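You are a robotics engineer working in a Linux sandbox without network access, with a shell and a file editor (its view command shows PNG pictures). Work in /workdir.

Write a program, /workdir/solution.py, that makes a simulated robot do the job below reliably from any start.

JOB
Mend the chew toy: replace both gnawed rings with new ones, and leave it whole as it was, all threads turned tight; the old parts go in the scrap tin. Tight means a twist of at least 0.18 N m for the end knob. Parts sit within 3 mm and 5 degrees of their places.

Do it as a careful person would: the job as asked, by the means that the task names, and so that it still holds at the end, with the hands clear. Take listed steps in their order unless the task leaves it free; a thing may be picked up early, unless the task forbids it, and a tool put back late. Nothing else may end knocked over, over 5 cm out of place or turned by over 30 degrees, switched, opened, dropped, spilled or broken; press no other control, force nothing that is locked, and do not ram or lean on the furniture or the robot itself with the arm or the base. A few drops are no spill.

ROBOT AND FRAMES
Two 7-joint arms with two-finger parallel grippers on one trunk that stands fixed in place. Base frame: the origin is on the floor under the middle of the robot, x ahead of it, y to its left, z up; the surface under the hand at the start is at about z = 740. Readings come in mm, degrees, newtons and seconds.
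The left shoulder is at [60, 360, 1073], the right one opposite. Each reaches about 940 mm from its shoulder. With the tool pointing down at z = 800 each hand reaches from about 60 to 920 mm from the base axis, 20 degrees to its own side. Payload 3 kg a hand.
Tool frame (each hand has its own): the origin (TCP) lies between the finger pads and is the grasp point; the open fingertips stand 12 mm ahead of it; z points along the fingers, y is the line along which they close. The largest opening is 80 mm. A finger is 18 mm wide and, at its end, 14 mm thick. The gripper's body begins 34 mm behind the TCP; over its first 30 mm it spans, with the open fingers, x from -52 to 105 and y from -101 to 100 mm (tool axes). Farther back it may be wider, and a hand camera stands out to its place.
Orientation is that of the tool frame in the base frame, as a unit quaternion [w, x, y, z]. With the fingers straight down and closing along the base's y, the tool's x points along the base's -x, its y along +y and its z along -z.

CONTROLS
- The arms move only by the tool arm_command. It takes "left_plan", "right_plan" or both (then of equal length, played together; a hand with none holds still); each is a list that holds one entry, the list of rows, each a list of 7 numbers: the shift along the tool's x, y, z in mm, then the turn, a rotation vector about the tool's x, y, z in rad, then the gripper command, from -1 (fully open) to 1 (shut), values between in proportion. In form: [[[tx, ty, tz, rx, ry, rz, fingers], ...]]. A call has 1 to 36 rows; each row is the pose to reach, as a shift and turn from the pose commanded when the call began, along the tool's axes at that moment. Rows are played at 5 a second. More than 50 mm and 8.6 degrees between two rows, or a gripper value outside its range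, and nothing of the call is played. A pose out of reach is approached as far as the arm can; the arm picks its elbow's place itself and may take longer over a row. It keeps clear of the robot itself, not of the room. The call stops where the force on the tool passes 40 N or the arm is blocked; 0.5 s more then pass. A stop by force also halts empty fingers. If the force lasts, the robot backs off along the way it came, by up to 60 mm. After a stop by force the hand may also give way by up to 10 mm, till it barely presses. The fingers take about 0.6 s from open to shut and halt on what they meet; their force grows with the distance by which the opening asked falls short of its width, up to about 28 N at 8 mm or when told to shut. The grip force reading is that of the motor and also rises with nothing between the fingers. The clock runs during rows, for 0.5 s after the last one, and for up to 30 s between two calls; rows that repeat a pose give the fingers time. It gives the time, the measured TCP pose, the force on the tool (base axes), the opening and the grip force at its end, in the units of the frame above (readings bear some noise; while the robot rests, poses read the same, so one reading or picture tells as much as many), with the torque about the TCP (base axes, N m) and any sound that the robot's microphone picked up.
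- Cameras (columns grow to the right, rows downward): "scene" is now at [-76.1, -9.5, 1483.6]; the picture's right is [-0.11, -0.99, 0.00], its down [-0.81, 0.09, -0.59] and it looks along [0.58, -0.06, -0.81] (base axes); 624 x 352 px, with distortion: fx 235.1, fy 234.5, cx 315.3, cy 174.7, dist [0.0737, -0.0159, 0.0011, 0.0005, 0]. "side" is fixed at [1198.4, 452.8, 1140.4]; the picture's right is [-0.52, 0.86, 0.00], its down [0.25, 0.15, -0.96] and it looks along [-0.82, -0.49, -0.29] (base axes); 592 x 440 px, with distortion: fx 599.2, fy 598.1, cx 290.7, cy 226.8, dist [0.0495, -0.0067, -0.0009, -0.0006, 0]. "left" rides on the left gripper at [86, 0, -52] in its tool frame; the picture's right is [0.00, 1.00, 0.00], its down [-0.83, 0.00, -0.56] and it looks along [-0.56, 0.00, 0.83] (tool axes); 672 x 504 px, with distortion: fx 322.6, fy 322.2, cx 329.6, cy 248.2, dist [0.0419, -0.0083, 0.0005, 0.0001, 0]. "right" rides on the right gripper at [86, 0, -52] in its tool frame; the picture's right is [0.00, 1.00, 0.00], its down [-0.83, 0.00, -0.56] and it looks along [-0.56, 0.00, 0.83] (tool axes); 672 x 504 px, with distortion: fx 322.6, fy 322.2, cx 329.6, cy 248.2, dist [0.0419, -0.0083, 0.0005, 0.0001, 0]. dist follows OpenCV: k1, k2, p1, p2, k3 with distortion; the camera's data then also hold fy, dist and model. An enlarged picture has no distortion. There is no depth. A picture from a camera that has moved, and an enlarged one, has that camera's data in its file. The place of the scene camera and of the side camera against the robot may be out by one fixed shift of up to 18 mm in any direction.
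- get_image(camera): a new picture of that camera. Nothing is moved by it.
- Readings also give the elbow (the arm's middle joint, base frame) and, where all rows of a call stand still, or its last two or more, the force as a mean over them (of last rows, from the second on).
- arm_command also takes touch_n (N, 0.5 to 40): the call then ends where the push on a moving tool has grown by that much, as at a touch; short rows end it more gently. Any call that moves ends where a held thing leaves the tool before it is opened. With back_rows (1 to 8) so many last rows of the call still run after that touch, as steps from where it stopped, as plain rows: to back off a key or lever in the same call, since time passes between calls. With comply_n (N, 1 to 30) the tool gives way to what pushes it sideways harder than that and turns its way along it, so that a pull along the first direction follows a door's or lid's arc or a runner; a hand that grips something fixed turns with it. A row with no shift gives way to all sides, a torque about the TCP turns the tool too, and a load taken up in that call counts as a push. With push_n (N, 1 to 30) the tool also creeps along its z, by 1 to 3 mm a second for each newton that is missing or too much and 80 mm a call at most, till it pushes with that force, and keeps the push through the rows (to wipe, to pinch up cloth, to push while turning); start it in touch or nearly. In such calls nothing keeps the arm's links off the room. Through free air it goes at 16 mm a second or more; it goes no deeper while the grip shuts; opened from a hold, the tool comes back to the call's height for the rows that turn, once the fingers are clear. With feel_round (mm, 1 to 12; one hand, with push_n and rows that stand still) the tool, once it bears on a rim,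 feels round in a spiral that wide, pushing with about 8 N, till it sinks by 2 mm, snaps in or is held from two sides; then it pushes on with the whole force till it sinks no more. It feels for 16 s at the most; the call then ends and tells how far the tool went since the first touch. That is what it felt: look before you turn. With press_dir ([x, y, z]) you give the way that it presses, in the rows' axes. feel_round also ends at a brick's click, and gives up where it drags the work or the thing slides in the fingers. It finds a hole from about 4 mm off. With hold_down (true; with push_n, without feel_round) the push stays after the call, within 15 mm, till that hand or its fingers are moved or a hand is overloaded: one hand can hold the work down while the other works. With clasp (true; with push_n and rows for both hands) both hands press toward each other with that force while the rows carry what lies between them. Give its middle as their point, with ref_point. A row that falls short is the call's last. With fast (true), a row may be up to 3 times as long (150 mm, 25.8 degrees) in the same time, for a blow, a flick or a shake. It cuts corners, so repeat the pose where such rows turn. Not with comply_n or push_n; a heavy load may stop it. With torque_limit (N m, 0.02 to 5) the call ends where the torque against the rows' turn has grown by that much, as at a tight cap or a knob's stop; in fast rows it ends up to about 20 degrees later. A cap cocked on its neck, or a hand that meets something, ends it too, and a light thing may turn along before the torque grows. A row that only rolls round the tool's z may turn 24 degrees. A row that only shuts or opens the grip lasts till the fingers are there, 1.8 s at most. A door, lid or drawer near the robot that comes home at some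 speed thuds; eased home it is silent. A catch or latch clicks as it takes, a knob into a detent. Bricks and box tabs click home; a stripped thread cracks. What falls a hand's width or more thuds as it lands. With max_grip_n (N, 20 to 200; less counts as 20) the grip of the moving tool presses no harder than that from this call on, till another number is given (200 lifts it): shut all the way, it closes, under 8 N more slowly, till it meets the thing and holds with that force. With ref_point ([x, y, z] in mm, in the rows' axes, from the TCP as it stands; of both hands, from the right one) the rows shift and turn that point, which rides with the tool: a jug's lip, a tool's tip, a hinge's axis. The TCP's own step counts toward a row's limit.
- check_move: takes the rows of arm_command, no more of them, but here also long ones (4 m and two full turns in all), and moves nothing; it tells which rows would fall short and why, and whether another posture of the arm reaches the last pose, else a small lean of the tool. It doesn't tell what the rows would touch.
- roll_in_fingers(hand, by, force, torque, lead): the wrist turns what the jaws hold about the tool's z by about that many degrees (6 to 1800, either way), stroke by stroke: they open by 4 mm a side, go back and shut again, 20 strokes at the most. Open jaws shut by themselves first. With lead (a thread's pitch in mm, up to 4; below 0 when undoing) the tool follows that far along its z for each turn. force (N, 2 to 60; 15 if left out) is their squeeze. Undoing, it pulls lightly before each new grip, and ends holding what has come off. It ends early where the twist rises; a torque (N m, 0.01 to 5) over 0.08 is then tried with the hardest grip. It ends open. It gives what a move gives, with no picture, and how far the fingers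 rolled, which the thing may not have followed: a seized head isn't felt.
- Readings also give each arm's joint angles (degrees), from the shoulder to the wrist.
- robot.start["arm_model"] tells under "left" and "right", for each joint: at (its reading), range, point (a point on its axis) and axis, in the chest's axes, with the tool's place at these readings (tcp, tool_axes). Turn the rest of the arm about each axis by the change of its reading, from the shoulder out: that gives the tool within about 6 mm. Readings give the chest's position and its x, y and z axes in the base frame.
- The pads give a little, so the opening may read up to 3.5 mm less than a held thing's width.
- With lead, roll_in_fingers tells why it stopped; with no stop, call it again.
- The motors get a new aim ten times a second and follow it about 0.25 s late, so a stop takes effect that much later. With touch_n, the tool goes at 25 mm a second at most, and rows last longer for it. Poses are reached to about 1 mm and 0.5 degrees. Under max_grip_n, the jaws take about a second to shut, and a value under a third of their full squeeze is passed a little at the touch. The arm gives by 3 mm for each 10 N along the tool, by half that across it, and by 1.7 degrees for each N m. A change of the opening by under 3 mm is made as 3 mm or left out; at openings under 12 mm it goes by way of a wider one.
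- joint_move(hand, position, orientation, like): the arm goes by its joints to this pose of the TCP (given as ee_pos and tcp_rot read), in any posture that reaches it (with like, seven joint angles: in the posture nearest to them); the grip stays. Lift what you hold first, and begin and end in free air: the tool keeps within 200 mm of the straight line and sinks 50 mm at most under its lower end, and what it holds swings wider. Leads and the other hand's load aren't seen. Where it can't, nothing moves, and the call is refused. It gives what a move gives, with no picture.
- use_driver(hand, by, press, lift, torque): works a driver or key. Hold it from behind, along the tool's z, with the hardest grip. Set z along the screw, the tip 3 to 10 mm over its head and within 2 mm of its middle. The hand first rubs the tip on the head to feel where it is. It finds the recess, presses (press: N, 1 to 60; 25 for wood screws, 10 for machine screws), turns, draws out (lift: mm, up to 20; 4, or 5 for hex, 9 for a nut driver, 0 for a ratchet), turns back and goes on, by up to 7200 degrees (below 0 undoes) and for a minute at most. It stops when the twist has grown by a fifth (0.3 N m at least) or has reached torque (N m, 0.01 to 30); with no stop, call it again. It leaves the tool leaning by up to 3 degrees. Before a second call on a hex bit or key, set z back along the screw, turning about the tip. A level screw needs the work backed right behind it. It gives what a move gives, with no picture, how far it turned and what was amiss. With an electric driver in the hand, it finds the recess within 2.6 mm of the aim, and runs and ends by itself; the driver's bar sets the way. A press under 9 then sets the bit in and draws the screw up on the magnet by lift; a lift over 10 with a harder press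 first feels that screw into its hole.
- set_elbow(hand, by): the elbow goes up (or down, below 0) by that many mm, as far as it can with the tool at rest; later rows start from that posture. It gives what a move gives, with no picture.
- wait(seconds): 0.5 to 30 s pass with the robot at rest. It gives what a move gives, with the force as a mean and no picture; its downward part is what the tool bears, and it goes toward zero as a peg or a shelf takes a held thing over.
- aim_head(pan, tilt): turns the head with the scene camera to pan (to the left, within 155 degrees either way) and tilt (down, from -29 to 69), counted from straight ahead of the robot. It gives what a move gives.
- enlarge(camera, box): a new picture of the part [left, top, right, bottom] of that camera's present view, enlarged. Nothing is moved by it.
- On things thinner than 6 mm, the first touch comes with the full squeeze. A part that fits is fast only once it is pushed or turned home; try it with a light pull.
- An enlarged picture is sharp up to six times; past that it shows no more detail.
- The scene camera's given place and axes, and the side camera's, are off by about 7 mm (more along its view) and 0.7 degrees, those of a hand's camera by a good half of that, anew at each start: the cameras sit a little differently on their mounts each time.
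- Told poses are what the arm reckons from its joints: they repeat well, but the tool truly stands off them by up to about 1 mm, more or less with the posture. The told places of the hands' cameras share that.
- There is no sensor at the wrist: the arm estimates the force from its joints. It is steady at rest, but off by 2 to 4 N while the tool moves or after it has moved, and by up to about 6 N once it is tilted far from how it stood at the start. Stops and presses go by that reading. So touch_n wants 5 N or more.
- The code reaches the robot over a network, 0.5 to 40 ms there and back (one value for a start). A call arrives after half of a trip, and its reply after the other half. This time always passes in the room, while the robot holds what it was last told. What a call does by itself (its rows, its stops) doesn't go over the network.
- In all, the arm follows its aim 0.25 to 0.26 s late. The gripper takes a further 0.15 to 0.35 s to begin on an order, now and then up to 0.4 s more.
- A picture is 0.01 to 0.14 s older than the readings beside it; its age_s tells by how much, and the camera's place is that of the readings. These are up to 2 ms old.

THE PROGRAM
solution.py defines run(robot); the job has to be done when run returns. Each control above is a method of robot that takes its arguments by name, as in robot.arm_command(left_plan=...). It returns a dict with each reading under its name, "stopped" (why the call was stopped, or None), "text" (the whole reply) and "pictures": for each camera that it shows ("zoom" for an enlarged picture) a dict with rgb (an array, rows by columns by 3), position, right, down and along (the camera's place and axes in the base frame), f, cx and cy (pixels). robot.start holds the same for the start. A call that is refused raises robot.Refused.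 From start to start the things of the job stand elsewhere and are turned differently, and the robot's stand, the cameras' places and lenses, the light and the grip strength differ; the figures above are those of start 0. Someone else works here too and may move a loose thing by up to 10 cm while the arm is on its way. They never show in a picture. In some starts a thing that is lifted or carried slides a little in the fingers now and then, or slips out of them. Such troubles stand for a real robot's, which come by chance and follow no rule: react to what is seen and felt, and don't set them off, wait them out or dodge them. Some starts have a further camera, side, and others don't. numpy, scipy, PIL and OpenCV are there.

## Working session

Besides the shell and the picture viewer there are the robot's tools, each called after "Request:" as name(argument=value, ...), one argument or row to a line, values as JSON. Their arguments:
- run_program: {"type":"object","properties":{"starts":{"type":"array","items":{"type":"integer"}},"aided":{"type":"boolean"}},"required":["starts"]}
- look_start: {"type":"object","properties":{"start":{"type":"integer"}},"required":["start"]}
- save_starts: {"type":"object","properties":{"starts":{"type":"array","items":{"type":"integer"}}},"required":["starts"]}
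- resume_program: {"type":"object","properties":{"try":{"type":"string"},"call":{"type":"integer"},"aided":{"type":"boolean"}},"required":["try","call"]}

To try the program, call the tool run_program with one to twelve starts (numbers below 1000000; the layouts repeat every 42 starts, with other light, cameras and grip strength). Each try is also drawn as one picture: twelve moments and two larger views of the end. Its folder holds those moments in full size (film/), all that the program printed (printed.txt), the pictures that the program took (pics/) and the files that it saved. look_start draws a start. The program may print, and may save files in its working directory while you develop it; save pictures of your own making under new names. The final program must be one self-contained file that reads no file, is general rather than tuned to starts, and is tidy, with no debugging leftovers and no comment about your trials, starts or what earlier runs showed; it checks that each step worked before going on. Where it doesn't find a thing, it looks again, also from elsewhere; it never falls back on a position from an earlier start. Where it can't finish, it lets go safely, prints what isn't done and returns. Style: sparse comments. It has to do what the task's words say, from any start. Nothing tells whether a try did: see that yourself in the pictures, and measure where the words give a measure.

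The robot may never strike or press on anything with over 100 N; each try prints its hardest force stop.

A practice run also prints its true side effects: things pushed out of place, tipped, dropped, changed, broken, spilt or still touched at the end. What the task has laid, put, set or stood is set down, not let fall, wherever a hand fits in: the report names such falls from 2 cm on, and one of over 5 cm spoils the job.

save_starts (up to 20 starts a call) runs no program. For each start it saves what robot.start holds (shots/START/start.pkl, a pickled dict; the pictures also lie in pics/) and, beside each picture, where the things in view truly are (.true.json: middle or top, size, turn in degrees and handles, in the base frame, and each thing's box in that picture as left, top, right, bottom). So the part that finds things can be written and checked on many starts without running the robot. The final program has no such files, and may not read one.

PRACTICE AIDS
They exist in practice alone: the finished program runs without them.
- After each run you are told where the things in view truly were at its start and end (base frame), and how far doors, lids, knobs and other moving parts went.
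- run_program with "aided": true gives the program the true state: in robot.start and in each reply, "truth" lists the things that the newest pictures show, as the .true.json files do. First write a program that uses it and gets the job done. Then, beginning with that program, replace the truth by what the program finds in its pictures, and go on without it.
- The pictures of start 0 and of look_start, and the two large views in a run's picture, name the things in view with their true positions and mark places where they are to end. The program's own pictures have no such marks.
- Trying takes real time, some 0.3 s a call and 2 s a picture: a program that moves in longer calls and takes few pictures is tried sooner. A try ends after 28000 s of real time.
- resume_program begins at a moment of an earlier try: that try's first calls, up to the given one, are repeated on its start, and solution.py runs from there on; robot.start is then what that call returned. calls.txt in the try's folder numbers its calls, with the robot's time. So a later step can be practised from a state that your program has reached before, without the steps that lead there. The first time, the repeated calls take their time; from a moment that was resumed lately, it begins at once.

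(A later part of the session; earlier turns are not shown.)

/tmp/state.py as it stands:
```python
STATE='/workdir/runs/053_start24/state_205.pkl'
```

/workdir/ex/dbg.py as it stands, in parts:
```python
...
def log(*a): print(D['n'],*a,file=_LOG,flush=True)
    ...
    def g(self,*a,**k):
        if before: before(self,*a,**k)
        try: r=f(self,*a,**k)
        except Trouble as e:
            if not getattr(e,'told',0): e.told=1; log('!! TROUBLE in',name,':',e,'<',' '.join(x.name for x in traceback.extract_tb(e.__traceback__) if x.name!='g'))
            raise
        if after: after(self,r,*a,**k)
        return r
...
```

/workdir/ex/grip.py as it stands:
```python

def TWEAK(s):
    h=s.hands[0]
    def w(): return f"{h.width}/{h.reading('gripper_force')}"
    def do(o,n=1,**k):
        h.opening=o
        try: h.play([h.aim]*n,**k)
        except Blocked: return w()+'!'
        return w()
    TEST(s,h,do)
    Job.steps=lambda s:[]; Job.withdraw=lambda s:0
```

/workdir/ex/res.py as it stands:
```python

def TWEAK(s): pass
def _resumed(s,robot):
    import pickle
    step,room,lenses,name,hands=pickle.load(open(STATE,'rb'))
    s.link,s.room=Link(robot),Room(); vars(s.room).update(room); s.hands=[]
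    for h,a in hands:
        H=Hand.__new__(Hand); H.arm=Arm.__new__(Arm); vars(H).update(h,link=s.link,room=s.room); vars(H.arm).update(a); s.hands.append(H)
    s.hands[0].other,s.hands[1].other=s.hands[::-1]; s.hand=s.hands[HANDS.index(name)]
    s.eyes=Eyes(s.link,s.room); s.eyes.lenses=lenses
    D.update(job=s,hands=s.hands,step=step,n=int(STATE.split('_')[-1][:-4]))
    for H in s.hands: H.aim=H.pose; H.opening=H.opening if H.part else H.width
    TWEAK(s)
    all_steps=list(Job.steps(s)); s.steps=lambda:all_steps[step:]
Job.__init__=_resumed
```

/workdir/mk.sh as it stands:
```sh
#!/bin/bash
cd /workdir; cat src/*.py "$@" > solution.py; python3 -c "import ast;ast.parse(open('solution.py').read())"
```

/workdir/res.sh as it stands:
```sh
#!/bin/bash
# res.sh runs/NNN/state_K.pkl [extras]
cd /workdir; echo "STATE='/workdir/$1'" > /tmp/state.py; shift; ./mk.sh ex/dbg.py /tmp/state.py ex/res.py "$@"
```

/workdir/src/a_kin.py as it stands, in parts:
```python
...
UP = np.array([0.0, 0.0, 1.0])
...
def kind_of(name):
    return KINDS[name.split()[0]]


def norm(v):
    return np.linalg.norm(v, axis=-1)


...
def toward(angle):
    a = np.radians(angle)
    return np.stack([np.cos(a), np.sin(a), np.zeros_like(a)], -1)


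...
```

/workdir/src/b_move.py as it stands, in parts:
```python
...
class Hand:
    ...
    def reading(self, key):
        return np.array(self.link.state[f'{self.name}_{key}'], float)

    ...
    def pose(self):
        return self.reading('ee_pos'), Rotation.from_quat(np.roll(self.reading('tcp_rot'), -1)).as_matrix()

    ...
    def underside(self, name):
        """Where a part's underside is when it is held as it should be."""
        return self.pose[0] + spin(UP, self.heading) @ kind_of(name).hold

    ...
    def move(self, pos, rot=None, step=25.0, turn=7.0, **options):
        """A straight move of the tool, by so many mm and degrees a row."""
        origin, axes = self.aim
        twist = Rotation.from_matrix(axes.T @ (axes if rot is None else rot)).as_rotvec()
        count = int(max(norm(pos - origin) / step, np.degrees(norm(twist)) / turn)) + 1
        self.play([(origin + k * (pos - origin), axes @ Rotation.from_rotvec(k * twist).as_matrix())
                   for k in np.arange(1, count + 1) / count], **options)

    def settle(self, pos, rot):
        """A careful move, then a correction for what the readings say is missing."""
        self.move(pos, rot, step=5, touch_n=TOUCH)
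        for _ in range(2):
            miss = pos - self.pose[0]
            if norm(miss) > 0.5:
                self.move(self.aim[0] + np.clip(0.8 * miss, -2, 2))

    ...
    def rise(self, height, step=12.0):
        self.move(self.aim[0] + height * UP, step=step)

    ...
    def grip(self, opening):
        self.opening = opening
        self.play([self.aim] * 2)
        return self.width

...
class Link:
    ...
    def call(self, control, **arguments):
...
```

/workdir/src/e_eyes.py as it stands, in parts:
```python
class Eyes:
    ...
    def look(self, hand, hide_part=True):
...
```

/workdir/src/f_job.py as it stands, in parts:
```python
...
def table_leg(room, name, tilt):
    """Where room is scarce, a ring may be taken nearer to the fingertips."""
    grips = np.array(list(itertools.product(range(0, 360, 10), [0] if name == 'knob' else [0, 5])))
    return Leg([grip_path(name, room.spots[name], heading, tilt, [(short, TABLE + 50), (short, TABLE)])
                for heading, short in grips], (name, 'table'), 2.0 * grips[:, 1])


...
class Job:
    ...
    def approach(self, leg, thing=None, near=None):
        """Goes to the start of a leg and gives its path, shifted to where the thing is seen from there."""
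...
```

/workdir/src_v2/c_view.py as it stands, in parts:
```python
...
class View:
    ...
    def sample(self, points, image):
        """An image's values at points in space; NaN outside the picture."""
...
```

```bash
cd /workdir && cat > ex/tmp.py <<'E'

def goto(s,h,name):
    h.grip(2*kind_of(name).radius+18); h.rise(60); h.tilt=kind_of(name).tilt
    a,d=s.approach(table_leg(s.room,name,h.tilt),name); h.move(*a); h.settle(*d)
def TEST(s,h,do):
    goto(s,h,'spacer')
    for o in (51.5,51,50.5,50,49.5,49,48.5,48,47.5,47):
        out=[]
        for k in range(6): out.append(do(o,2)); do(70,2)
        log('>',o,*out)
    goto(s,h,'knob')
    for o in (57,56.5,56,55.5,55,54.5,54,53,52,50,47,0):
        out=[]
        for k in range(3): out.append(do(o,2)+' '+do(o,5)+' |'); do(70,2)
        log('>',o,*out)
E
./res.sh runs/053_start24/state_205.pkl ex/grip.py ex/tmp.py
```

```text
(no output)
```

Request:
resume_program(
  try="053_start24",
  call=211,
  aided=true,
)

```text
start 24: the program ran to its end; ended at 659 s after 248 calls; force stops 0; side effects: none; picture: runs/056_start24/film.png
truly, at the start (base frame, mm): chew toy axle middle [662.0, 37.0, 797.0], turned 153.0 degrees; nub ring middle [662.0, 37.0, 777.0], turned 153.0 degrees; new treat ring middle [844.0, -26.0, 747.0], turned -142.0 degrees; spacer ring middle [662.0, 37.0, 805.0], turned 153.0 degrees; new treat ring middle [561.0, -21.0, 747.0], turned -75.0 degrees; nub ring middle [662.0, 37.0, 833.0], turned 153.0 degrees; end knob middle [662.0, 37.0, 855.0], turned 153.0 degrees; gnawed ring middle [662.0, 37.0, 791.0], turned 153.0 degrees; gnawed ring middle [662.0, 37.0, 819.0], turned 153.0 degrees; scrap top [354.0, 16.0, 744.0], turned -180.0 degrees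; leaflet middle [499.0, -240.0, 873.0], turned 176.0 degrees; scrap tin middle [354.0, 16.0, 751.0], turned -180.0 degrees
truly, at the end (base frame, mm): chew toy axle middle [664.0, 38.0, 797.0], turned 170.0 degrees; nub ring middle [665.0, 37.0, 777.0], turned 170.0 degrees; new treat ring middle [844.0, -26.0, 747.0], turned -142.0 degrees; spacer ring middle [633.0, 152.0, 747.0], turned 105.0 degrees; new treat ring middle [561.0, -21.0, 747.0], turned -75.0 degrees; nub ring middle [744.0, 110.0, 747.0], turned -160.0 degrees; end knob middle [534.0, 99.0, 755.0], turned 77.0 degrees; gnawed ring middle [354.0, -13.0, 751.0], turned -140.0 degrees; gnawed ring middle [353.0, 46.0, 751.0], turned 129.0 degrees; scrap top [354.0, 16.0, 744.0], turned -180.0 degrees; scrap tin middle [354.0, 16.0, 751.0], turned -180.0 degrees; leaflet middle [499.0, -240.0, 873.0], turned 176.0 degrees
The chew toy is mended.
```

```bash
cd /workdir && grep " > " runs/056*/log.txt | cut -c1-900
```

```text
229 > 51.5 51.2/6.9! 52.1/3.9 52.0/3.9 47.8/26.0! 47.8/26.0! 47.8/26.2!
241 > 51 51.1/7.5 47.5/27.8! 51.6/4.7 51.7/4.2 51.7/4.1 51.2/6.5
253 > 50.5 50.9/7.5 51.0/7.0 47.3/29.3! 47.3/28.2! 51.0/7.5 51.4/6.1
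265 > 50 47.2/29.5! 47.0/30.3! 47.0/29.4! 50.8/8.0 51.1/6.0 47.0/30.0!
277 > 49.5 50.8/7.2 46.9/31.2! 46.9/31.8! 46.9/30.3! 46.9/31.4! 49.9/0.0!
289 > 49 59.0/0.1! 46.8/32.3! 46.8/33.2! 47.0/33.7! 48.7/0.2! 46.7/31.6!
301 > 48.5 48.0/0.5! 49.8/11.3 50.2/9.1 49.8/12.2 49.8/11.1 49.8/13.2
313 > 48 49.6/13.9 49.9/14.8 49.7/11.4 49.6/11.7 49.6/12.3 49.7/13.1
325 > 47.5 49.2/14.1 49.3/17.0 49.4/13.9 49.3/13.7 49.4/13.5 49.3/12.8
337 > 47 49.0/18.6 49.0/15.6 48.6/17.6 49.3/13.8 49.3/13.5 49.3/13.0
354 > 57 57.2/0.2 57.2/0.0 | 57.2/0.0 57.2/0.1 | 57.2/0.0 57.2/0.0 |
363 > 56.5 56.8/2.1 56.8/2.7 | 56.8/0.1 56.8/0.4 | 56.8/0.0 56.8/0.2 |
372 > 56 56.8/17.3 56.8/17.6 | 56.8/17.3 56.8/17.7 | 56.8/16.8 56.8/17.6 |
381 > 55.5 56.8/17.4 56.8/17.7 | 56.8/17.5 56.8/17.7 | 56.8/17.6 56.8/17.8 |
390 > 55 56.8/17.5 56.8/17.1 | 56.8/17.2 56.8/18.0 | 56.8/18.0 56.8/17.4 |
399 > 54.5 56.8/17.3 56.8/17.8 | 56.8/18.1 56.8/17.9 | 56.8/17.1 56.8/17.3 |
408 > 54 56.8/21.4 56.8/22.5 | 56.6/22.2 56.6/21.8 | 56.6/21.7 56.6/21.8 |
417 > 53 56.6/26.8 56.6/26.1 | 56.6/26.9 56.6/26.7 | 56.6/26.3 56.6/26.5 |
426 > 52 56.6/39.0 56.6/39.7 | 56.6/40.0 56.6/39.2 | 56.6/39.5 56.6/39.5 |
435 > 50 56.6/44.5 56.6/44.2 | 56.6/44.0 56.6/44.2 | 56.6/43.9 56.6/44.0 |
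444 > 47 56.6/43.8 56.6/43.8 | 56.6/44.3 56.6/44.1 | 56.6/44.0 56.6/43.9 |
453 > 0 56.6/44.5 56.6/43.4 | 56.6/44.0 56.6/44.1 | 56.6/44.1 56.6/43.8 |
```

```bash
cd /workdir && cat >> ex/grip.py <<'E'
def goto(s,h,name):
    h.grip(2*kind_of(name).radius+18); h.rise(60); h.tilt=kind_of(name).tilt
    a,d=s.approach(table_leg(s.room,name,h.tilt),name); h.move(*a); h.settle(*d)
E
cat > ex/tmp.py <<'E'

def TEST(s,h,do):
    goto(s,h,'spacer')
    def rows(os,**k):
        r=s.link.call('arm_command',left_plan=[[[0,0,0,0,0,0,1-o/40] for o in os]],**k)
        return f"{h.width}/{h.reading('gripper_force')}"+('!' if r['stopped'] else '')
    for name,f in (('two',lambda o:rows([o,o])),('one',lambda o:rows([o])+','+rows([o,o])),('stair',lambda o:rows([55])+','+rows([o,o])),('max20',lambda o:rows([o,o],max_grip_n=20)),('max20one',lambda o:rows([o],max_grip_n=20)+','+rows([o,o]))):
      for o in (51,50,49.5):
        out=[]
        for k in range(6): out.append(f(o)); rows([70],max_grip_n=200)
        log('>',name,o,*out)
    log('>',rows([0],max_grip_n=20),rows([0,0,0]),rows([70]))
    goto(s,h,'treat 1')
    for k in range(3): log('> treat',rows([39.6],max_grip_n=20),rows([64]),rows([0],max_grip_n=20),rows([0]*30),rows([64]))
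E
./res.sh runs/053_start24/state_205.pkl ex/grip.py ex/tmp.py
```

```text
(no output)
```

Request:
resume_program(
  try="053_start24",
  call=211,
  aided=true,
)

```text
start 24: the program ran to its end; ended at 673 s after 274 calls; force stops 0; side effects: ct treat2 broken; picture: runs/057_start24/film.png
truly, at the start (base frame, mm): chew toy axle middle [662.0, 37.0, 797.0], turned 153.0 degrees; nub ring middle [662.0, 37.0, 777.0], turned 153.0 degrees; new treat ring middle [844.0, -26.0, 747.0], turned -142.0 degrees; spacer ring middle [662.0, 37.0, 805.0], turned 153.0 degrees; new treat ring middle [561.0, -21.0, 747.0], turned -75.0 degrees; nub ring middle [662.0, 37.0, 833.0], turned 153.0 degrees; end knob middle [662.0, 37.0, 855.0], turned 153.0 degrees; gnawed ring middle [662.0, 37.0, 791.0], turned 153.0 degrees; gnawed ring middle [662.0, 37.0, 819.0], turned 153.0 degrees; scrap top [354.0, 16.0, 744.0], turned -180.0 degrees; leaflet middle [499.0, -240.0, 873.0], turned 176.0 degrees; scrap tin middle [354.0, 16.0, 751.0], turned -180.0 degrees
truly, at the end (base frame, mm): chew toy axle middle [664.0, 38.0, 797.0], turned 170.0 degrees; nub ring middle [665.0, 37.0, 777.0], turned 170.0 degrees; new treat ring middle [844.0, -26.0, 747.0], turned -142.0 degrees; spacer ring middle [634.0, 152.0, 747.0], turned 105.0 degrees; new treat ring middle [561.0, -21.0, 747.0], turned -75.0 degrees; nub ring middle [744.0, 110.0, 747.0], turned -160.0 degrees; end knob middle [534.0, 99.0, 755.0], turned 76.0 degrees; gnawed ring middle [354.0, -13.0, 751.0], turned -140.0 degrees; gnawed ring middle [353.0, 46.0, 751.0], turned 129.0 degrees; scrap top [354.0, 16.0, 744.0], turned -180.0 degrees; scrap tin middle [354.0,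 16.0, 751.0], turned -180.0 degrees; leaflet middle [499.0, -240.0, 873.0], turned 176.0 degrees
The chew toy is mended.
```

```bash
cd /workdir && grep " > " runs/057*/log.txt | cut -c1-900
```

```text
229 > two 51 51.2/6.6 47.6/27.8! 51.7/4.6 51.7/4.4 47.6/28.2! 51.7/4.5
241 > two 50 47.8/33.0! 47.9/33.0! 47.8/32.0! 47.3/29.4! 47.3/29.9! 47.3/30.7!
253 > two 49.5 50.9/7.4 47.0/31.7! 50.9/8.5 47.0/32.1! 47.0/31.2! 50.8/7.5
271 > one 51 47.5/28.1!,51.8/4.2 47.5/27.3!,51.7/3.8 51.7/4.4,51.7/4.4 51.6/4.6,51.6/4.5 51.6/4.1,51.6/4.5 51.6/3.9,51.6/5.0
289 > one 50 51.1/5.5,51.1/6.0 50.8/2.5!,50.8/5.1! 50.8/8.8,50.8/7.9 51.1/6.5,51.1/6.4 47.2/29.4!,47.2/30.5 50.6/8.6,50.6/8.5
307 > one 49.5 58.9/0.1!,50.4/9.2 46.9/31.0!,50.4/9.2 46.8/30.9!,47.0/30.6 47.0/31.6!,49.1/0.7 47.9/34.1,46.8/31.5! 46.9/31.3!,50.5/7.9
325 > stair 51 55.4/0.0,51.4/4.1 55.4/0.1,47.3/26.3! 55.3/0.0,47.3/27.0! 55.3/0.0,47.3/26.8! 55.3/0.0,47.3/27.3! 55.3/0.1,48.7/7.2!
343 > stair 50 54.8/0.1,50.4/7.8 55.4/0.0,50.4/7.5 55.4/0.1,50.5/7.0 55.4/0.1,50.8/5.4 54.8/0.0,50.5/7.3 55.4/0.1,50.4/7.9
361 > stair 49.5 55.4/0.0,46.8/30.2! 54.8/0.2,50.3/7.8 55.3/0.1,50.3/8.3 55.3/0.0,50.2/8.3 55.2/0.1,50.6/6.1 54.6/0.0,50.3/8.2
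373 > max20 51 51.4/2.4 51.4/0.4 51.4/2.7 51.4/3.3 51.4/2.9 50.5/6.8
385 > max20 50 50.8/5.1 46.8/29.2! 46.9/29.2! 50.4/8.0 46.8/28.1! 46.8/29.8!
397 > max20 49.5 50.2/8.0 50.2/8.7 50.6/6.4 49.9/15.7 50.2/8.6 50.3/8.1
415 > max20one 51 50.8/7.1,50.5/7.2 53.5/0.1,51.4/3.5 51.4/3.2,51.4/2.7 51.4/3.1,51.4/3.1 50.6/6.8,50.5/6.5 51.4/3.0,51.4/3.5
433 > max20one 50 50.2/15.3,46.9/28.4! 50.3/23.1,46.8/28.7! 49.1/36.0,46.8/28.8! 50.4/8.8,46.8/28.9! 50.4/7.2,50.4/8.1 50.4/7.6,50.4/7.6
451 > max20one 49.5 46.7/29.6!,50.8/6.0 50.2/8.1,50.2/8.6 50.8/5.7,50.8/6.6 50.3/8.1,50.3/8.3 50.2/8.2,50.2/7.9 46.7/29.5!,50.4/7.7
454 > 49.2/15.3 48.4/18.6 70.4/0.1
469 > treat 41.2/15.3 64.2/0.0 40.2/16.8 39.0/17.5 64.0/0.1
474 > treat 40.6/5.7 64.6/0.1 38.6/19.0 38.5/17.8 64.6/0.1
479 > treat 39.5/8.2! 63.5/0.1 38.3/19.7 38.0/18.6 64.0/0.1
```

```bash
cd /workdir && grep -n "bring treat\|grip .*treat" runs/049_start28/log.txt runs/042_start14/log.txt | cut -c6-; cat >> ex/grip.py <<'E'
def oval(s,h):
    v=s.eyes.look(h); c=h.underside('treat')+13*UP; k=np.arange(-28,28,0.1); out=[]
    side=h.pose[1][:,1]; fwd=toward(h.heading)
    for d in (side,fwd,side):
        p=np.nanmean([v.sample(c+np.outer(k,d)+o*np.cross(UP,d),v.shades) for o in (-2,-1,0,1,2)],0); g=np.nan_to_num(ndimage.gaussian_filter1d(norm(np.gradient(p,axis=0)),4))
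        a,b=k[k<-17][g[k<-17].argmax()],k[k>17][g[k>17].argmax()]; c=c+(a+b)/2*d; out.append(round(b-a,1))
    return out[1:]
E
cat > ex/tmp.py <<'E'

def TEST(s,h,do):
    log('>',*oval(s,h))
    for o in (38.8,38.8,38.2,38.2,37.6,37.6,37,37,36.3,36.3,35.6,35,34):
        log('>',o,do(o,2),do(o,30),do(64,6),*oval(s,h))
E
sed -i 's/    h=s.hands\[0\]/    h=s.hand=min(s.hands,key=lambda h:h.pose[0][2])/' ex/grip.py
./res.sh runs/053_start24/state_205.pkl ex/grip.py ex/tmp.py
```

```text
049_start28/log.txt:63:191 == bring treat 1 axle t 272.1
049_start28/log.txt:66:199       grip left treat 1 42.6 15.5
049_start28/log.txt:87:236 == bring treat 2 axle t 348.2
049_start28/log.txt:90:246       grip left treat 2 42.0 13.6
042_start14/log.txt:75:217 == bring treat 1 axle t 286.2
042_start14/log.txt:78:227       grip left treat 1 41.6 13.6
042_start14/log.txt:106:280 == bring treat 2 axle t 382.9
042_start14/log.txt:109:287       grip left treat 2 41.6 13.7
```

Request:
resume_program(
  try="053_start24",
  call=211,
  aided=true,
)

```text
start 24: the program ran to its end; ended at 445 s after 53 calls; force stops 0; side effects: ct treat2 broken; picture: runs/058_start24/film.png
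truly, at the start (base frame, mm): chew toy axle middle [662.0, 37.0, 797.0], turned 153.0 degrees; nub ring middle [662.0, 37.0, 777.0], turned 153.0 degrees; new treat ring middle [844.0, -26.0, 747.0], turned -142.0 degrees; spacer ring middle [662.0, 37.0, 805.0], turned 153.0 degrees; new treat ring middle [561.0, -21.0, 747.0], turned -75.0 degrees; nub ring middle [662.0, 37.0, 833.0], turned 153.0 degrees; end knob middle [662.0, 37.0, 855.0], turned 153.0 degrees; gnawed ring middle [662.0, 37.0, 791.0], turned 153.0 degrees; gnawed ring middle [662.0, 37.0, 819.0], turned 153.0 degrees; scrap top [354.0, 16.0, 744.0], turned -180.0 degrees; leaflet middle [499.0, -240.0, 873.0], turned 176.0 degrees; scrap tin middle [354.0, 16.0, 751.0], turned -180.0 degrees
truly, at the end (base frame, mm): chew toy axle middle [664.0, 38.0, 797.0], turned 170.0 degrees; nub ring middle [665.0, 37.0, 777.0], turned 170.0 degrees; new treat ring middle [844.0, -26.0, 747.0], turned -142.0 degrees; spacer ring middle [632.0, 149.0, 747.0], turned 110.0 degrees; new treat ring middle [561.0, -21.0, 747.0], turned -75.0 degrees; nub ring middle [744.0, 110.0, 747.0], turned -160.0 degrees; end knob middle [534.0, 99.0, 755.0], turned 76.0 degrees; gnawed ring middle [354.0, -13.0, 751.0], turned -140.0 degrees; gnawed ring middle [353.0, 46.0, 751.0], turned 129.0 degrees; scrap top [354.0, 16.0, 744.0], turned -180.0 degrees; scrap tin middle [354.0, 16.0, 751.0], turned -180.0 degrees; leaflet middle [499.0, -240.0, 873.0], turned 176.0 degrees
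solution.py:1816: RuntimeWarning: Mean of empty slice
  p=np.nanmean([v.sample(c+np.outer(k,d)+o*np.cross(UP,d),v.shades) for o in (-2,-1,0,1,2)],0); g=np.nan_to_num(ndimage.gaussian_filter1d(norm(np.gradient(p,axis=0)),4))
The chew toy is mended.
```

```bash
cd /workdir && grep " > " runs/058*/log.txt | cut -c1-900
```

```text
206 > 46.0 44.9
210 > 38.8 40.2/10.8 40.2/11.1 64.2/0.2 45.9 43.2
214 > 38.8 40.2/11.0 40.2/9.8 64.2/0.0 45.9 43.1
218 > 38.2 39.8/14.2 39.8/14.1 63.8/0.1 45.9 43.0
222 > 38.2 39.7/10.9 39.7/11.1 63.7/0.0 45.8 42.6
226 > 37.6 39.2/13.7 39.2/13.7 64.2/0.1 45.8 42.4
230 > 37.6 39.2/11.4 39.2/11.3 64.2/0.1 45.8 42.0
234 > 37 38.8/11.5 38.8/11.5 63.7/0.0 45.8 41.5
238 > 37 38.8/13.0 38.5/12.4 63.5/0.1 45.8 41.5
242 > 36.3 38.2/17.6 38.2/17.7 64.1/0.1 45.8 41.5
246 > 36.3 37.9/14.1 37.9/13.9 63.8/0.0 45.7 40.8
250 > 35.6 37.4/17.3 37.4/17.5 64.6/0.1 45.8 40.8
254 > 35 36.8/15.6 37.0/15.3 63.8/0.0 45.7 40.0
258 > 34 36.4/22.4 36.4/22.2 64.4/0.0 45.8 40.0
```

```bash
cd /workdir && ls && cat mk.sh res.sh an.sh && wc -l src/*.py
```

```text
an.sh
data.py
dr.sh
edit.py
ex
last.sh
m.py
mk.sh
mont.py
off.py
pics
res.sh
runs
shots
solution.py
src
src_v1
src_v2
start0
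summ.py
t.py
t2.py
t_a.py
t_cal.py
t_close.py
t_col.py
t_l2.py
t_lie.py
t_show.py
t_survey.py
t_thread.py
t_w.py
v
#!/bin/bash
cd /workdir; cat src/*.py "$@" > solution.py; python3 -c "import ast;ast.parse(open('solution.py').read())"
#!/bin/bash
# res.sh runs/NNN/state_K.pkl [extras]
cd /workdir; echo "STATE='/workdir/$1'" > /tmp/state.py; shift; ./mk.sh ex/dbg.py /tmp/state.py ex/res.py "$@"
#!/bin/bash
# anomalies of runs
for d in "$@"; do echo "--- $d: $(cat $d/printed.txt | tail -3 | cut -c1-200) [$(grep -c . $d/calls.txt) calls]"; grep '!' $d/log.txt | cut -c1-${W:-170} | head -${N:-14}; done
  215 src/a_kin.py
  451 src/b_move.py
   99 src/c_view.py
  191 src/d_find.py
  208 src/e_eyes.py
  513 src/f_job.py
 1677 total
```

```bash
cd /workdir && cat src/f_job.py
```

```text
# ---------------------------------------------------------------- ways to things

Way = namedtuple('Way', 'cost tilt legs')


def grip_path(name, xy, heading, tilt, stations, lean=0.0):
    """Tool poses for a held part; a station tells how far short of the spot its underside is, and how high."""
    hold = spin(UP, heading) @ spin([0, 1, 0], lean) @ kind_of(name).hold
    return [(at(xy, z) - short * toward(heading) - hold, tool_axes(heading, tilt - lean)) for short, z in stations]


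def table_leg(room, name, tilt):
    """Where room is scarce, a ring may be taken nearer to the fingertips."""
    grips = np.array(list(itertools.product(range(0, 360, 10), [0] if name == 'knob' else [0, 5])))
    return Leg([grip_path(name, room.spots[name], heading, tilt, [(short, TABLE + 50), (short, TABLE)])
                for heading, short in grips], (name, 'table'), 2.0 * grips[:, 1])


def parking_leg(room, name, tilt):
    spots, costs = room.parking(name)
    headings, stations = range(0, 360, 30), ((55, TABLE + 50), (0, TABLE + 50), (0, TABLE))
    return Leg([grip_path(name, xy, heading, tilt, stations) for xy in spots for heading in headings],
               (name, 'table'), np.repeat(costs, len(headings)))


def axle_leg(room, name, tilt):
    if name == 'knob':
        return screw_leg(room, 1 if name in room.stack else -1)
    high, rings = TABLE + AXLE_HEIGHT + 14, len(room.stack) - (name in room.stack)
    stations = (64, high), (0, high), (0, level(rings))
    return Leg([grip_path(name, room.spots['toy'], heading, tilt, stations) for heading in range(0, 360, 10)], ('toy',))


def screw_leg(room, way):
    """Down to the knob and through one stroke."""
    paths = []
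    for heading in range(0, 360, 12):
        paths.append(grip_path('knob', room.spots['toy'], heading, 0, [(45, level(5) + 50), (0, level(5) + 50)]))
        for turn in np.linspace(0, STROKE, 7):
            paths[-1] += grip_path('knob', room.spots['toy'], heading + way * turn, 0, [(0, level(5))])
    return Leg(paths, ('toy',))


def tin_leg(room, name, tilt):
    """Along the tin's length the fingers fit inside it; across, they let go from a little higher."""
    ends = [room.tin[:2] + side * 29 * toward(room.tin[2] + 90)[:2] for side in (1, -1)]
    for taken in room.scrapped.values():
        ends = [max(ends, key=lambda xy: norm(xy - taken))]
    paths, extra = [], []
    for xy, turn in itertools.product(ends, range(0, 360, 15)):
        heading, across, high = room.tin[2] + turn, abs(wrap(turn - 90, 180)) > 30, TIN_FLOOR + 45
        paths.append(grip_path(name, room.tin, heading, tilt, [(95, high + 45), (50, high + 10)], 12)
                     + grip_path(name, xy, heading, tilt, [(0, high), (0, TIN_FLOOR + 6 + 11 * across)], 12))
        extra.append(15.0 * across)
    return Leg(paths, ('tin', 'table'), np.array(extra))


def righting_leg(room, name, lie, tilt):
    """Grips on a tumbled part that bring it upright, or from its head onto its side, once the fingers have the tilt."""
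    paths, extra, tcp = [], [], lie.centre + 8 * UP
    reach = kind_of(name).radius + 9
    tips = np.array([(x, side * y, FINGERTIP) for x in (-9, 9) for y in (reach, reach + 7, reach + 14) for side in (1, -1)])
    for heading, lean in itertools.product(range(0, 360, 15), range(-36, 67, 6)):
        _, y, z = tool_axes(heading, lean).T
        skew, y = y @ lie.axis, unit(y - (y @ lie.axis) * lie.axis)
        x = unit(np.cross(y, z))
        rot = np.column_stack([x, y, np.cross(x, y)])
        left = np.degrees(np.arccos(0.999 * tool_axes(0, tilt)[2] @ rot.T @ lie.axis))
        left = abs(left - 90) if lie.axis[2] < -0.3 else left
        corners = tcp + np.vstack([tips, GRIPPER_CORNERS]) @ rot.T
        walls = np.abs(room.tin_gap(corners)).min()
        if abs(skew) < 0.4 and left < 20 and corners[:, 2].min() > TABLE + 1:
            paths.append([(tcp + 60 * UP, rot), (tcp, rot), (tcp + 60 * UP, tool_axes(heading, lean))])
            extra.append(left / 3 + 10 * abs(skew) + 5 * max(6 - walls, 0))
    return Leg(paths, ('tin', 'table'), np.array(extra))


def meeting(hand):
    """Where a hand is to hold the toy by its knob, and the other hand's way to the base there."""
    pos, rot = hand.aim
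    inward = unit((hand.other.arm.shoulder - pos) * [1, 1, 0])
    best = None
    for shift, lift in itertools.product((0, 70, 140, 210), (52, 70, 100)):
        extra = shift / 15 + lift / 4
        if best and best[1].cost < extra:
            continue
        site = pos + shift * inward + lift * UP
        held, reached = hand.arm.follow(hand.joints[None], site[None], rot[None])
        base = at(site, TABLE + lift + BASE_HEIGHT / 2)
        if not reached[0] or hand.strain(held, ('toy',))[0] > 20 or hand.room.gap(base, ('toy',)) < 45:
            continue
        paths = [[(base - back * toward(heading) + up * UP, tool_axes(heading, 88))
                  for back, up in ((170, 35), (100, 10), (50, 0), (3, 0))] for heading in range(0, 360, 10)]
        plan = hand.other.plan(Leg(paths, ('toy', 'hands'), extra), held[0])
        if plan and (best is None or plan.cost < best[1].cost):
            best = site, plan
    if best is None:
        raise Trouble('the second hand cannot get at the toy')
    return best


# ---------------------------------------------------------------- the job

class Job:
    """Each step tells whether it is done, and picks up from the known state when it is run again."""

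    def __init__(self, robot):
        self.link, self.room = Link(robot), Room()
        self.hands = [Hand(self.link, self.room, name) for name in HANDS]
        self.hands[0].other, self.hands[1].other = self.hands[::-1]
        self.hand = self.hands[0]
        self.eyes = Eyes(self.link, self.room)

    def steps(self):
        yield 'find the parts', self.survey
        for name, goal in (('knob', 'table'), ('nub 2', 'table'), ('gnawed 2', 'tin'), ('spacer', 'table'),
                           ('gnawed 1', 'tin'), ('treat 1', 'axle'), ('spacer', 'axle'), ('treat 2', 'axle'),
                           ('nub 2', 'axle')):
            yield f'move {name} to the {goal}', partial(self.bring, name, goal)
        yield 'screw the knob on tight', lambda: self.bring('knob', 'axle') and self.screw_down() and self.make_tight()

    def persist(self, step):
        reasons = ['it does not take']
        for _ in range(ATTEMPTS):
            try:
                if step():
                    return
            except Trouble as trouble:
                reasons.append(str(trouble))
                if isinstance(trouble, Blocked):
                    self.room.mishaps.append(self.hand.pose)
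                    self.hand.jolted = True
                self.back_off()
                if reasons.count(reasons[-1]) > 3:
                    break
        raise Trouble(reasons[-1])

    def back_off(self):
        """Takes the hand up into free air, with its part if that is a loose one."""
        hand = self.hand
        for _ in range(2):
            with suppress(Trouble):
                if hand.part in self.room.stack or (hand.part is None and hand.width < 60):
                    hand.release(14)
                at_toy = 'toy' in self.room.spots and norm(hand.aim[0][:2] - self.room.spots['toy']) < 70
                missing = TABLE + (165 if at_toy else 65) - hand.aim[0][2]
                if missing > 3:
                    hand.rise(missing, step=8)
                if hand.part is None:
                    hand.grip(76)
                return

    def withdraw(self):
        """Sets down what is still held and takes both hands away."""
        with suppress(Trouble):
            self.persist(lambda: self.hand.part is None or self.park(self.hand.part))
        if self.hand.part:
            with suppress(Trouble):
                self.hand.lower(self.hand.underside(self.hand.part)[2] - TABLE, step=5)
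                self.hand.release(14)
            self.back_off()
        for hand in (self.hand, self.hand.other):
            with suppress(Trouble):
                hand.retire()

    def survey(self):
        for hand, side in zip(self.hands, (1, -1)):
            hand.rest = hand.reach(np.array([380, side * 450, TABLE + 410]), tool_axes(180, 0))
            self.eyes.look(hand)
        self.hand.other.retire()
        self.eyes.look(self.hand.other)
        return self.eyes.survey(self.hand)

    def choose(self, ways, right_cost=3.0):
        """Takes the easiest way and hand, and sends the other hand off; gives the posture for the second leg."""
        least, best = np.inf, None
        for way, (hand, cost) in itertools.product(ways, zip(self.hands, (0.0, right_cost))):
            cost, postures = cost + way.cost + 2.0 * hand.resting, [None]
            for leg in way.legs[::-1]:
                plan = hand.plan(leg, hand.other.rest, postures[-1]) if cost < least else None
                cost += plan.cost if plan else np.inf
                postures.append(plan and plan.posture)
            if cost < least:
                least, best = cost, (hand, way.tilt, postures[-2])
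        if best is None:
            raise Trouble('neither hand gets there')
        self.hand, self.hand.tilt, later = best
        self.hand.other.retire()
        return later

    def approach(self, leg, thing=None, near=None):
        """Goes to the start of a leg and gives its path, shifted to where the thing is seen from there."""
        plan = self.hand.plan(leg, near=near)
        if plan is None:
            raise Trouble(f'the {thing or "table"} is out of reach')
        path = self.hand.part and self.hand.carry(leg, plan.cost + 70)
        if not path:
            self.hand.travel(plan.posture)
        shift = at(self.eyes.spot(self.hand, thing), 0) if thing else 0
        return [(pos + shift, rot) for pos, rot in path or plan.path]

    # ------------------------------------------------------------ moving parts

    def holder_of(self, name):
        holders = {'axle': self.room.stack, 'table': self.room.spots, 'tin': self.room.scrapped, 'hand': [self.hand.part]}
        return next((holder for holder, names in holders.items() if name in names), None)

    def bring(self, name, goal):
        """Takes a part to its goal, or to a free spot from where another grip or hand gets it there."""
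        leg, put = {'table': (parking_leg, self.park), 'tin': (tin_leg, self.scrap),
                    'axle': (axle_leg, self.start_knob if name == 'knob' else self.thread)}[goal]
        if self.holder_of(name) is None:
            self.recover(name)
        if self.holder_of(name) not in (goal, 'hand'):
            self.take(name, leg)
        if self.holder_of(name) == 'hand':
            hand, tilt = self.hand, kind_of(name).tilt
            direct = hand.tilt == tilt and not hand.jolted and hand.plan(leg(self.room, name, tilt))
            (put if direct else self.park)(name)
        return self.holder_of(name) == goal

    def recover(self, name):
        """Finds a part that got away: on the table, on the axle or in the tin."""
        room, hand, tilt = self.room, self.hand, kind_of(name).tilt
        near = hand.pose[0][:2]
        if self.eyes.note(self.eyes.look(hand), name, near, 120):
            return
        if norm(near - room.spots['toy']) < 90:
            self.choose([Way(0, tilt, [axle_leg(room, name, tilt)])])
            self.approach(axle_leg(room, name, tilt))
            if self.eyes.tops_axle(self.hand, name):
                room.stack.append(name)
                return
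        if name.startswith('gnawed') and self.eyes.new_in_tin(self.eyes.look_down(self.hand, room.tin, 250), name):
            return
        lie = self.eyes.locate(self.hand, name, near)
        if name.startswith('gnawed') and room.tin_gap(at(lie.centre, TABLE)) < -12:
            room.scrapped[name] = lie.centre[:2]
        elif lie.axis[2] > 0.99 and lie.centre[2] < TABLE + kind_of(name).height and room.tin_gap(lie.centre) > 0:
            room.spots[name] = lie.centre[:2]
        else:
            self.set_right(name, lie)

    def set_right(self, name, lie):
        """Picks up a part that has tumbled, turns it and puts it on a free spot."""
        room = self.room
        self.open_for(name)
        later = self.choose([Way(0, tilt, (righting_leg(room, name, lie, tilt), parking_leg(room, name, tilt)))
                             for tilt in (24.0, 52.0, 38.0, 8.0, -8.0, -24.0)])
        hand = self.hand
        above, (pos, rot), level_jaws = self.approach(righting_leg(room, name, lie, hand.tilt), near=later)
        hand.settle(pos + 35 * UP, rot)
        hand.lower(35, step=4)
        self.close_on(name)
        turn = tool_axes(0, hand.tilt) @ rot.T
        hand.sag = max(turn[2] @ (pos - lie.centre) + depth_below(name, turn @ lie.axis) + kind_of(name).hold[2], 0)
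        hand.move(*above, step=8)
        hand.move(*level_jaws)

    def open_for(self, name):
        for hand in self.hands:
            hand.opening = 2 * kind_of(name).radius + 18

    def take(self, name, goal_leg):
        room, kind, on_axle = self.room, kind_of(name), name in self.room.stack
        source = axle_leg if on_axle else table_leg
        ways = [(0, kind.tilt, goal_leg), (15, kind.tilt, parking_leg)]
        if kind.tilt and not on_axle:
            ways += [(18, tilt, parking_leg) for tilt in (24.0, 0.0, 52.0)]
            room.avoided.append(room.spots[name])
        self.open_for(name)
        later = self.choose([Way(cost, tilt, (source(room, name, tilt), leg(room, name, tilt)))
                             for cost, tilt, leg in ways])
        path = self.approach(source(room, name, self.hand.tilt), 'toy' if on_axle else name, later)
        (self.pick_up if not on_axle else self.unscrew if name == 'knob' else self.pull_off)(name, path)

    def close_on(self, name):
        """Grips a part, a little deeper if it has given way."""
        hand, kind = self.hand, kind_of(name)
        for opening in (kind.squeeze, kind.squeeze - 3.5):
            with suppress(Blocked):
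                hand.grip(opening)
            if hand.reading('gripper_force') > 3 and -9 < hand.width - 2 * kind.radius < 3:
                hand.part, hand.sag, hand.jolted = name, 0.0, False
                return
        raise Blocked(f'the fingers missed {name}')

    def pick_up(self, name, path):
        above, down = path
        self.hand.move(*above)
        self.hand.settle(*down)
        self.close_on(name)
        del self.room.spots[name]
        self.hand.move(*above, step=10)

    def pull_off(self, name, path):
        hand, (aside, above, down) = self.hand, path
        hand.move(*above)
        hand.settle(*down)
        self.close_on(name)
        self.room.stack.pop()
        hand.rise(above[0][2] - down[0][2], step=6)
        hand.move(*aside)

    def set_down(self, path):
        """Lowers the held part by touch, since it may have slid down in the fingers."""
        hand, z = self.hand, path[-1][0][2] + self.hand.sag + 0.7
        hand.move(*path[-2])
        hand.lower(hand.aim[0][2] - z, step=5)
        if hand.pose[0][2] > z + 0.5 * kind_of(hand.part).height + 10:
            raise Blocked(f'something is in the way of {hand.part}')

    def park(self, name):
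        room, hand = self.room, self.hand
        path = self.approach(parking_leg(room, name, hand.tilt))
        xy = (path[-1][0] + hand.underside(name) - hand.pose[0])[:2]
        if not self.eyes.vacant(hand, xy):
            room.avoided.append(xy)
            return False
        self.set_down(path)
        if name == 'knob':
            self.leave_knob()
        else:
            hand.release(14)
        hand.move(*path[-2], step=15)
        return self.eyes.note(self.eyes.look(hand), name, xy, 30)

    def scrap(self, name):
        hand = self.hand
        path = self.approach(tin_leg(self.room, name, hand.tilt), 'tin')
        self.set_down(path)
        hand.release(8)
        hand.move(*path[-2], step=15)
        self.eyes.new_in_tin(self.eyes.look(hand), name)

    def thread(self, name):
        hand = self.hand
        aside, (pos, rot), down = self.approach(axle_leg(self.room, name, hand.tilt), 'toy')
        pos = pos - self.eyes.ring_offset(hand)
        hand.move(pos, rot)
        hand.settle(pos - 9 * UP, rot)
        if not hand.coax_down(down[0][2] + 1):
            raise Blocked(f'{name} does not go down the axle')
        hand.release(14)
        hand.rise(pos[2] - hand.aim[0][2])
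        hand.move(*aside)
        if self.eyes.tops_axle(hand, name):
            self.room.stack.append(name)

    # ------------------------------------------------------------ the knob

    def seize_knob(self, pos, rot):
        self.hand.settle(pos + (self.room.knob_level - level(5)) * UP, rot)
        self.close_on('knob')

    def leave_knob(self):
        """Lets go of the knob. If it hangs on a pad, it is rocked off against what it stands on."""
        hand, (pos, rot) = self.hand, self.hand.aim
        for lean in (15, -15, 20, -20, 0):
            hand.release(14)
            if not self.eyes.knob_clings(hand):
                return
            hand.move(pos + 8 * UP, rot @ spin([0, 1, 0], lean), step=3)
            hand.move(pos - 12 * UP, step=1.5)
            hand.move(pos, rot, step=3)
            self.close_on('knob')
        raise Trouble('the knob hangs on a finger')

    def stroke(self, angle):
        """Turns the held knob while pressing the toy down, so that the table holds its base."""
        hand = self.hand
        bend = hand.press(min(0.55 * hand.reading('gripper_force'), 18))
        hand.twist(np.sign(angle) * 4, PITCH)
        hand.twist(angle - np.sign(angle) * 4, PITCH)
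        self.room.slack += angle
        hand.move(hand.aim[0] - bend, step=5)

    def knob_lifts_off(self):
        """Lifts the knob a little; if the toy comes along, it is set back."""
        before = self.eyes.spacer_height(self.hand)
        self.hand.rise(7, step=3)
        if self.eyes.spacer_height(self.hand) - before < 2.8:
            return True
        self.hand.rise(-7, step=3)
        return False

    def unscrew(self, name, path):
        hand, room = self.hand, self.room
        hand.move(*path[1])
        while room.slack < 2.5 * THREAD_TURN:
            self.seize_knob(*path[2])
            self.stroke(STROKE)
            if room.slack > THREAD_TURN and self.knob_lifts_off():
                room.stack.remove(name)
                room.slack = THREAD_TURN
                hand.rise(33, step=8)
                return
            hand.release(14)
            hand.twist(-STROKE)
        raise Trouble('the knob does not come off')

    def start_knob(self, name):
        """Sets the knob on the axle and turns it till the thread takes."""
        hand, room = self.hand, self.room
        path = self.approach(screw_leg(room, -1), 'toy')
        hand.move(*path[1])
        hand.settle(path[2][0] + 26 * UP, path[2][1])
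        if not hand.lower(16, step=3):
            raise Blocked('the knob does not go onto the axle')
        for _ in range(2):
            room.slack = THREAD_TURN
            self.stroke(-STROKE)
            if not self.knob_lifts_off():
                room.stack.append(name)
                self.leave_knob()
                hand.move(path[1][0], step=8)
                hand.twist(STROKE)
                return
            hand.twist(STROKE)
            hand.rise(-7, step=3)
        raise Blocked('the thread does not take')

    def screw_down(self):
        hand, room = self.hand, self.room
        if room.slack <= 0:
            return True
        path = self.approach(screw_leg(room, -1), 'toy')
        hand.move(*path[1])
        while room.slack > 0:
            angle = min(room.slack, STROKE)
            self.seize_knob(*path[2])
            self.stroke(-angle)
            if room.slack > 0:
                hand.release(14)
            else:
                self.leave_knob()
            hand.twist(angle)
        hand.move(*path[1], step=12)
        gap = self.knob_gap()
        room.slack = 360 * gap / PITCH if gap > 2 else 0
        return room.slack == 0

    def knob_gap(self):
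        """How far the knob stands above its seat, as felt with the fingertips."""
        hand, above, seat = self.hand, self.hand.aim, TABLE + TOY_HEIGHT + FINGERTIP
        hand.opening = 16
        hand.move(at(above[0], seat + 13), step=2)
        hand.lower(22, step=2)
        gap = hand.pose[0][2] - seat
        hand.move(*above, step=12)
        return gap

    def make_tight(self):
        """The table can't hold the base against the last twist, so the toy is lifted into the other hand for it."""
        self.choose([Way(0, 0.0, [screw_leg(self.room, -1)])], right_cost=-25)
        hand, helper = self.hand, self.hand.other
        hand.opening, helper.opening = 76, 80
        path = self.approach(screw_leg(self.room, -1), 'toy')
        hand.move(*path[1])
        hand.twist(-STROKE / 2)
        self.seize_knob(*path[5])
        (pos, rot), (site, plan) = hand.aim, meeting(hand)
        helper.travel(plan.posture)
        hand.move(at(pos, site[2]), step=8)
        hand.move(site, step=15)
        turn = wrap(bearing(plan.path[0][1][:, 2]) + 20 - hand.heading, 180)
        hand.twist(turn)
        tight = False
        with suppress(Blocked):
            tight = self.twist_against(helper, plan.path)
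        with suppress(Blocked):
            helper.grip(80)
            for pose in plan.path[-2::-1]:
                helper.move(*pose)
        hand.twist(tight * OVERRUN - turn)
        hand.move(at(pos, site[2]), step=15)
        hand.move(pos + 10 * UP, step=10)
        hand.move(pos - UP, step=3)
        self.leave_knob()
        hand.rise(50)
        helper.retire()
        self.room.slack = 0 if tight else 2 * STROKE
        return self.eyes.note(self.eyes.look(hand), 'toy', pos, 30) and tight

    def twist_against(self, helper, path):
        hand = self.hand
        for pose in path[1:-1]:
            helper.move(*pose)
            hand.check_load()
        helper.settle(*path[-1])
        if abs(helper.grip(0) - 2 * kind_of('knob').radius) > 3.5:
            raise Blocked('the second hand missed the base')
        idle = max(hand.reading('ft_torque')[2], 0)
        for _ in range(45):
            hand.twist(-0.9, PITCH)
            if hand.reading('ft_torque')[2] - idle > TIGHT:
                return True
        return False


def run(robot):
    job = Job(robot)
    steps = list(job.steps())
    try:
        while steps:
            job.persist(steps[0][1])
            del steps[0]
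        print('The chew toy is mended.')
    except Trouble as trouble:
        print(f'Not done, since {trouble}:', '; '.join(what for what, _ in steps))
    job.withdraw()
```

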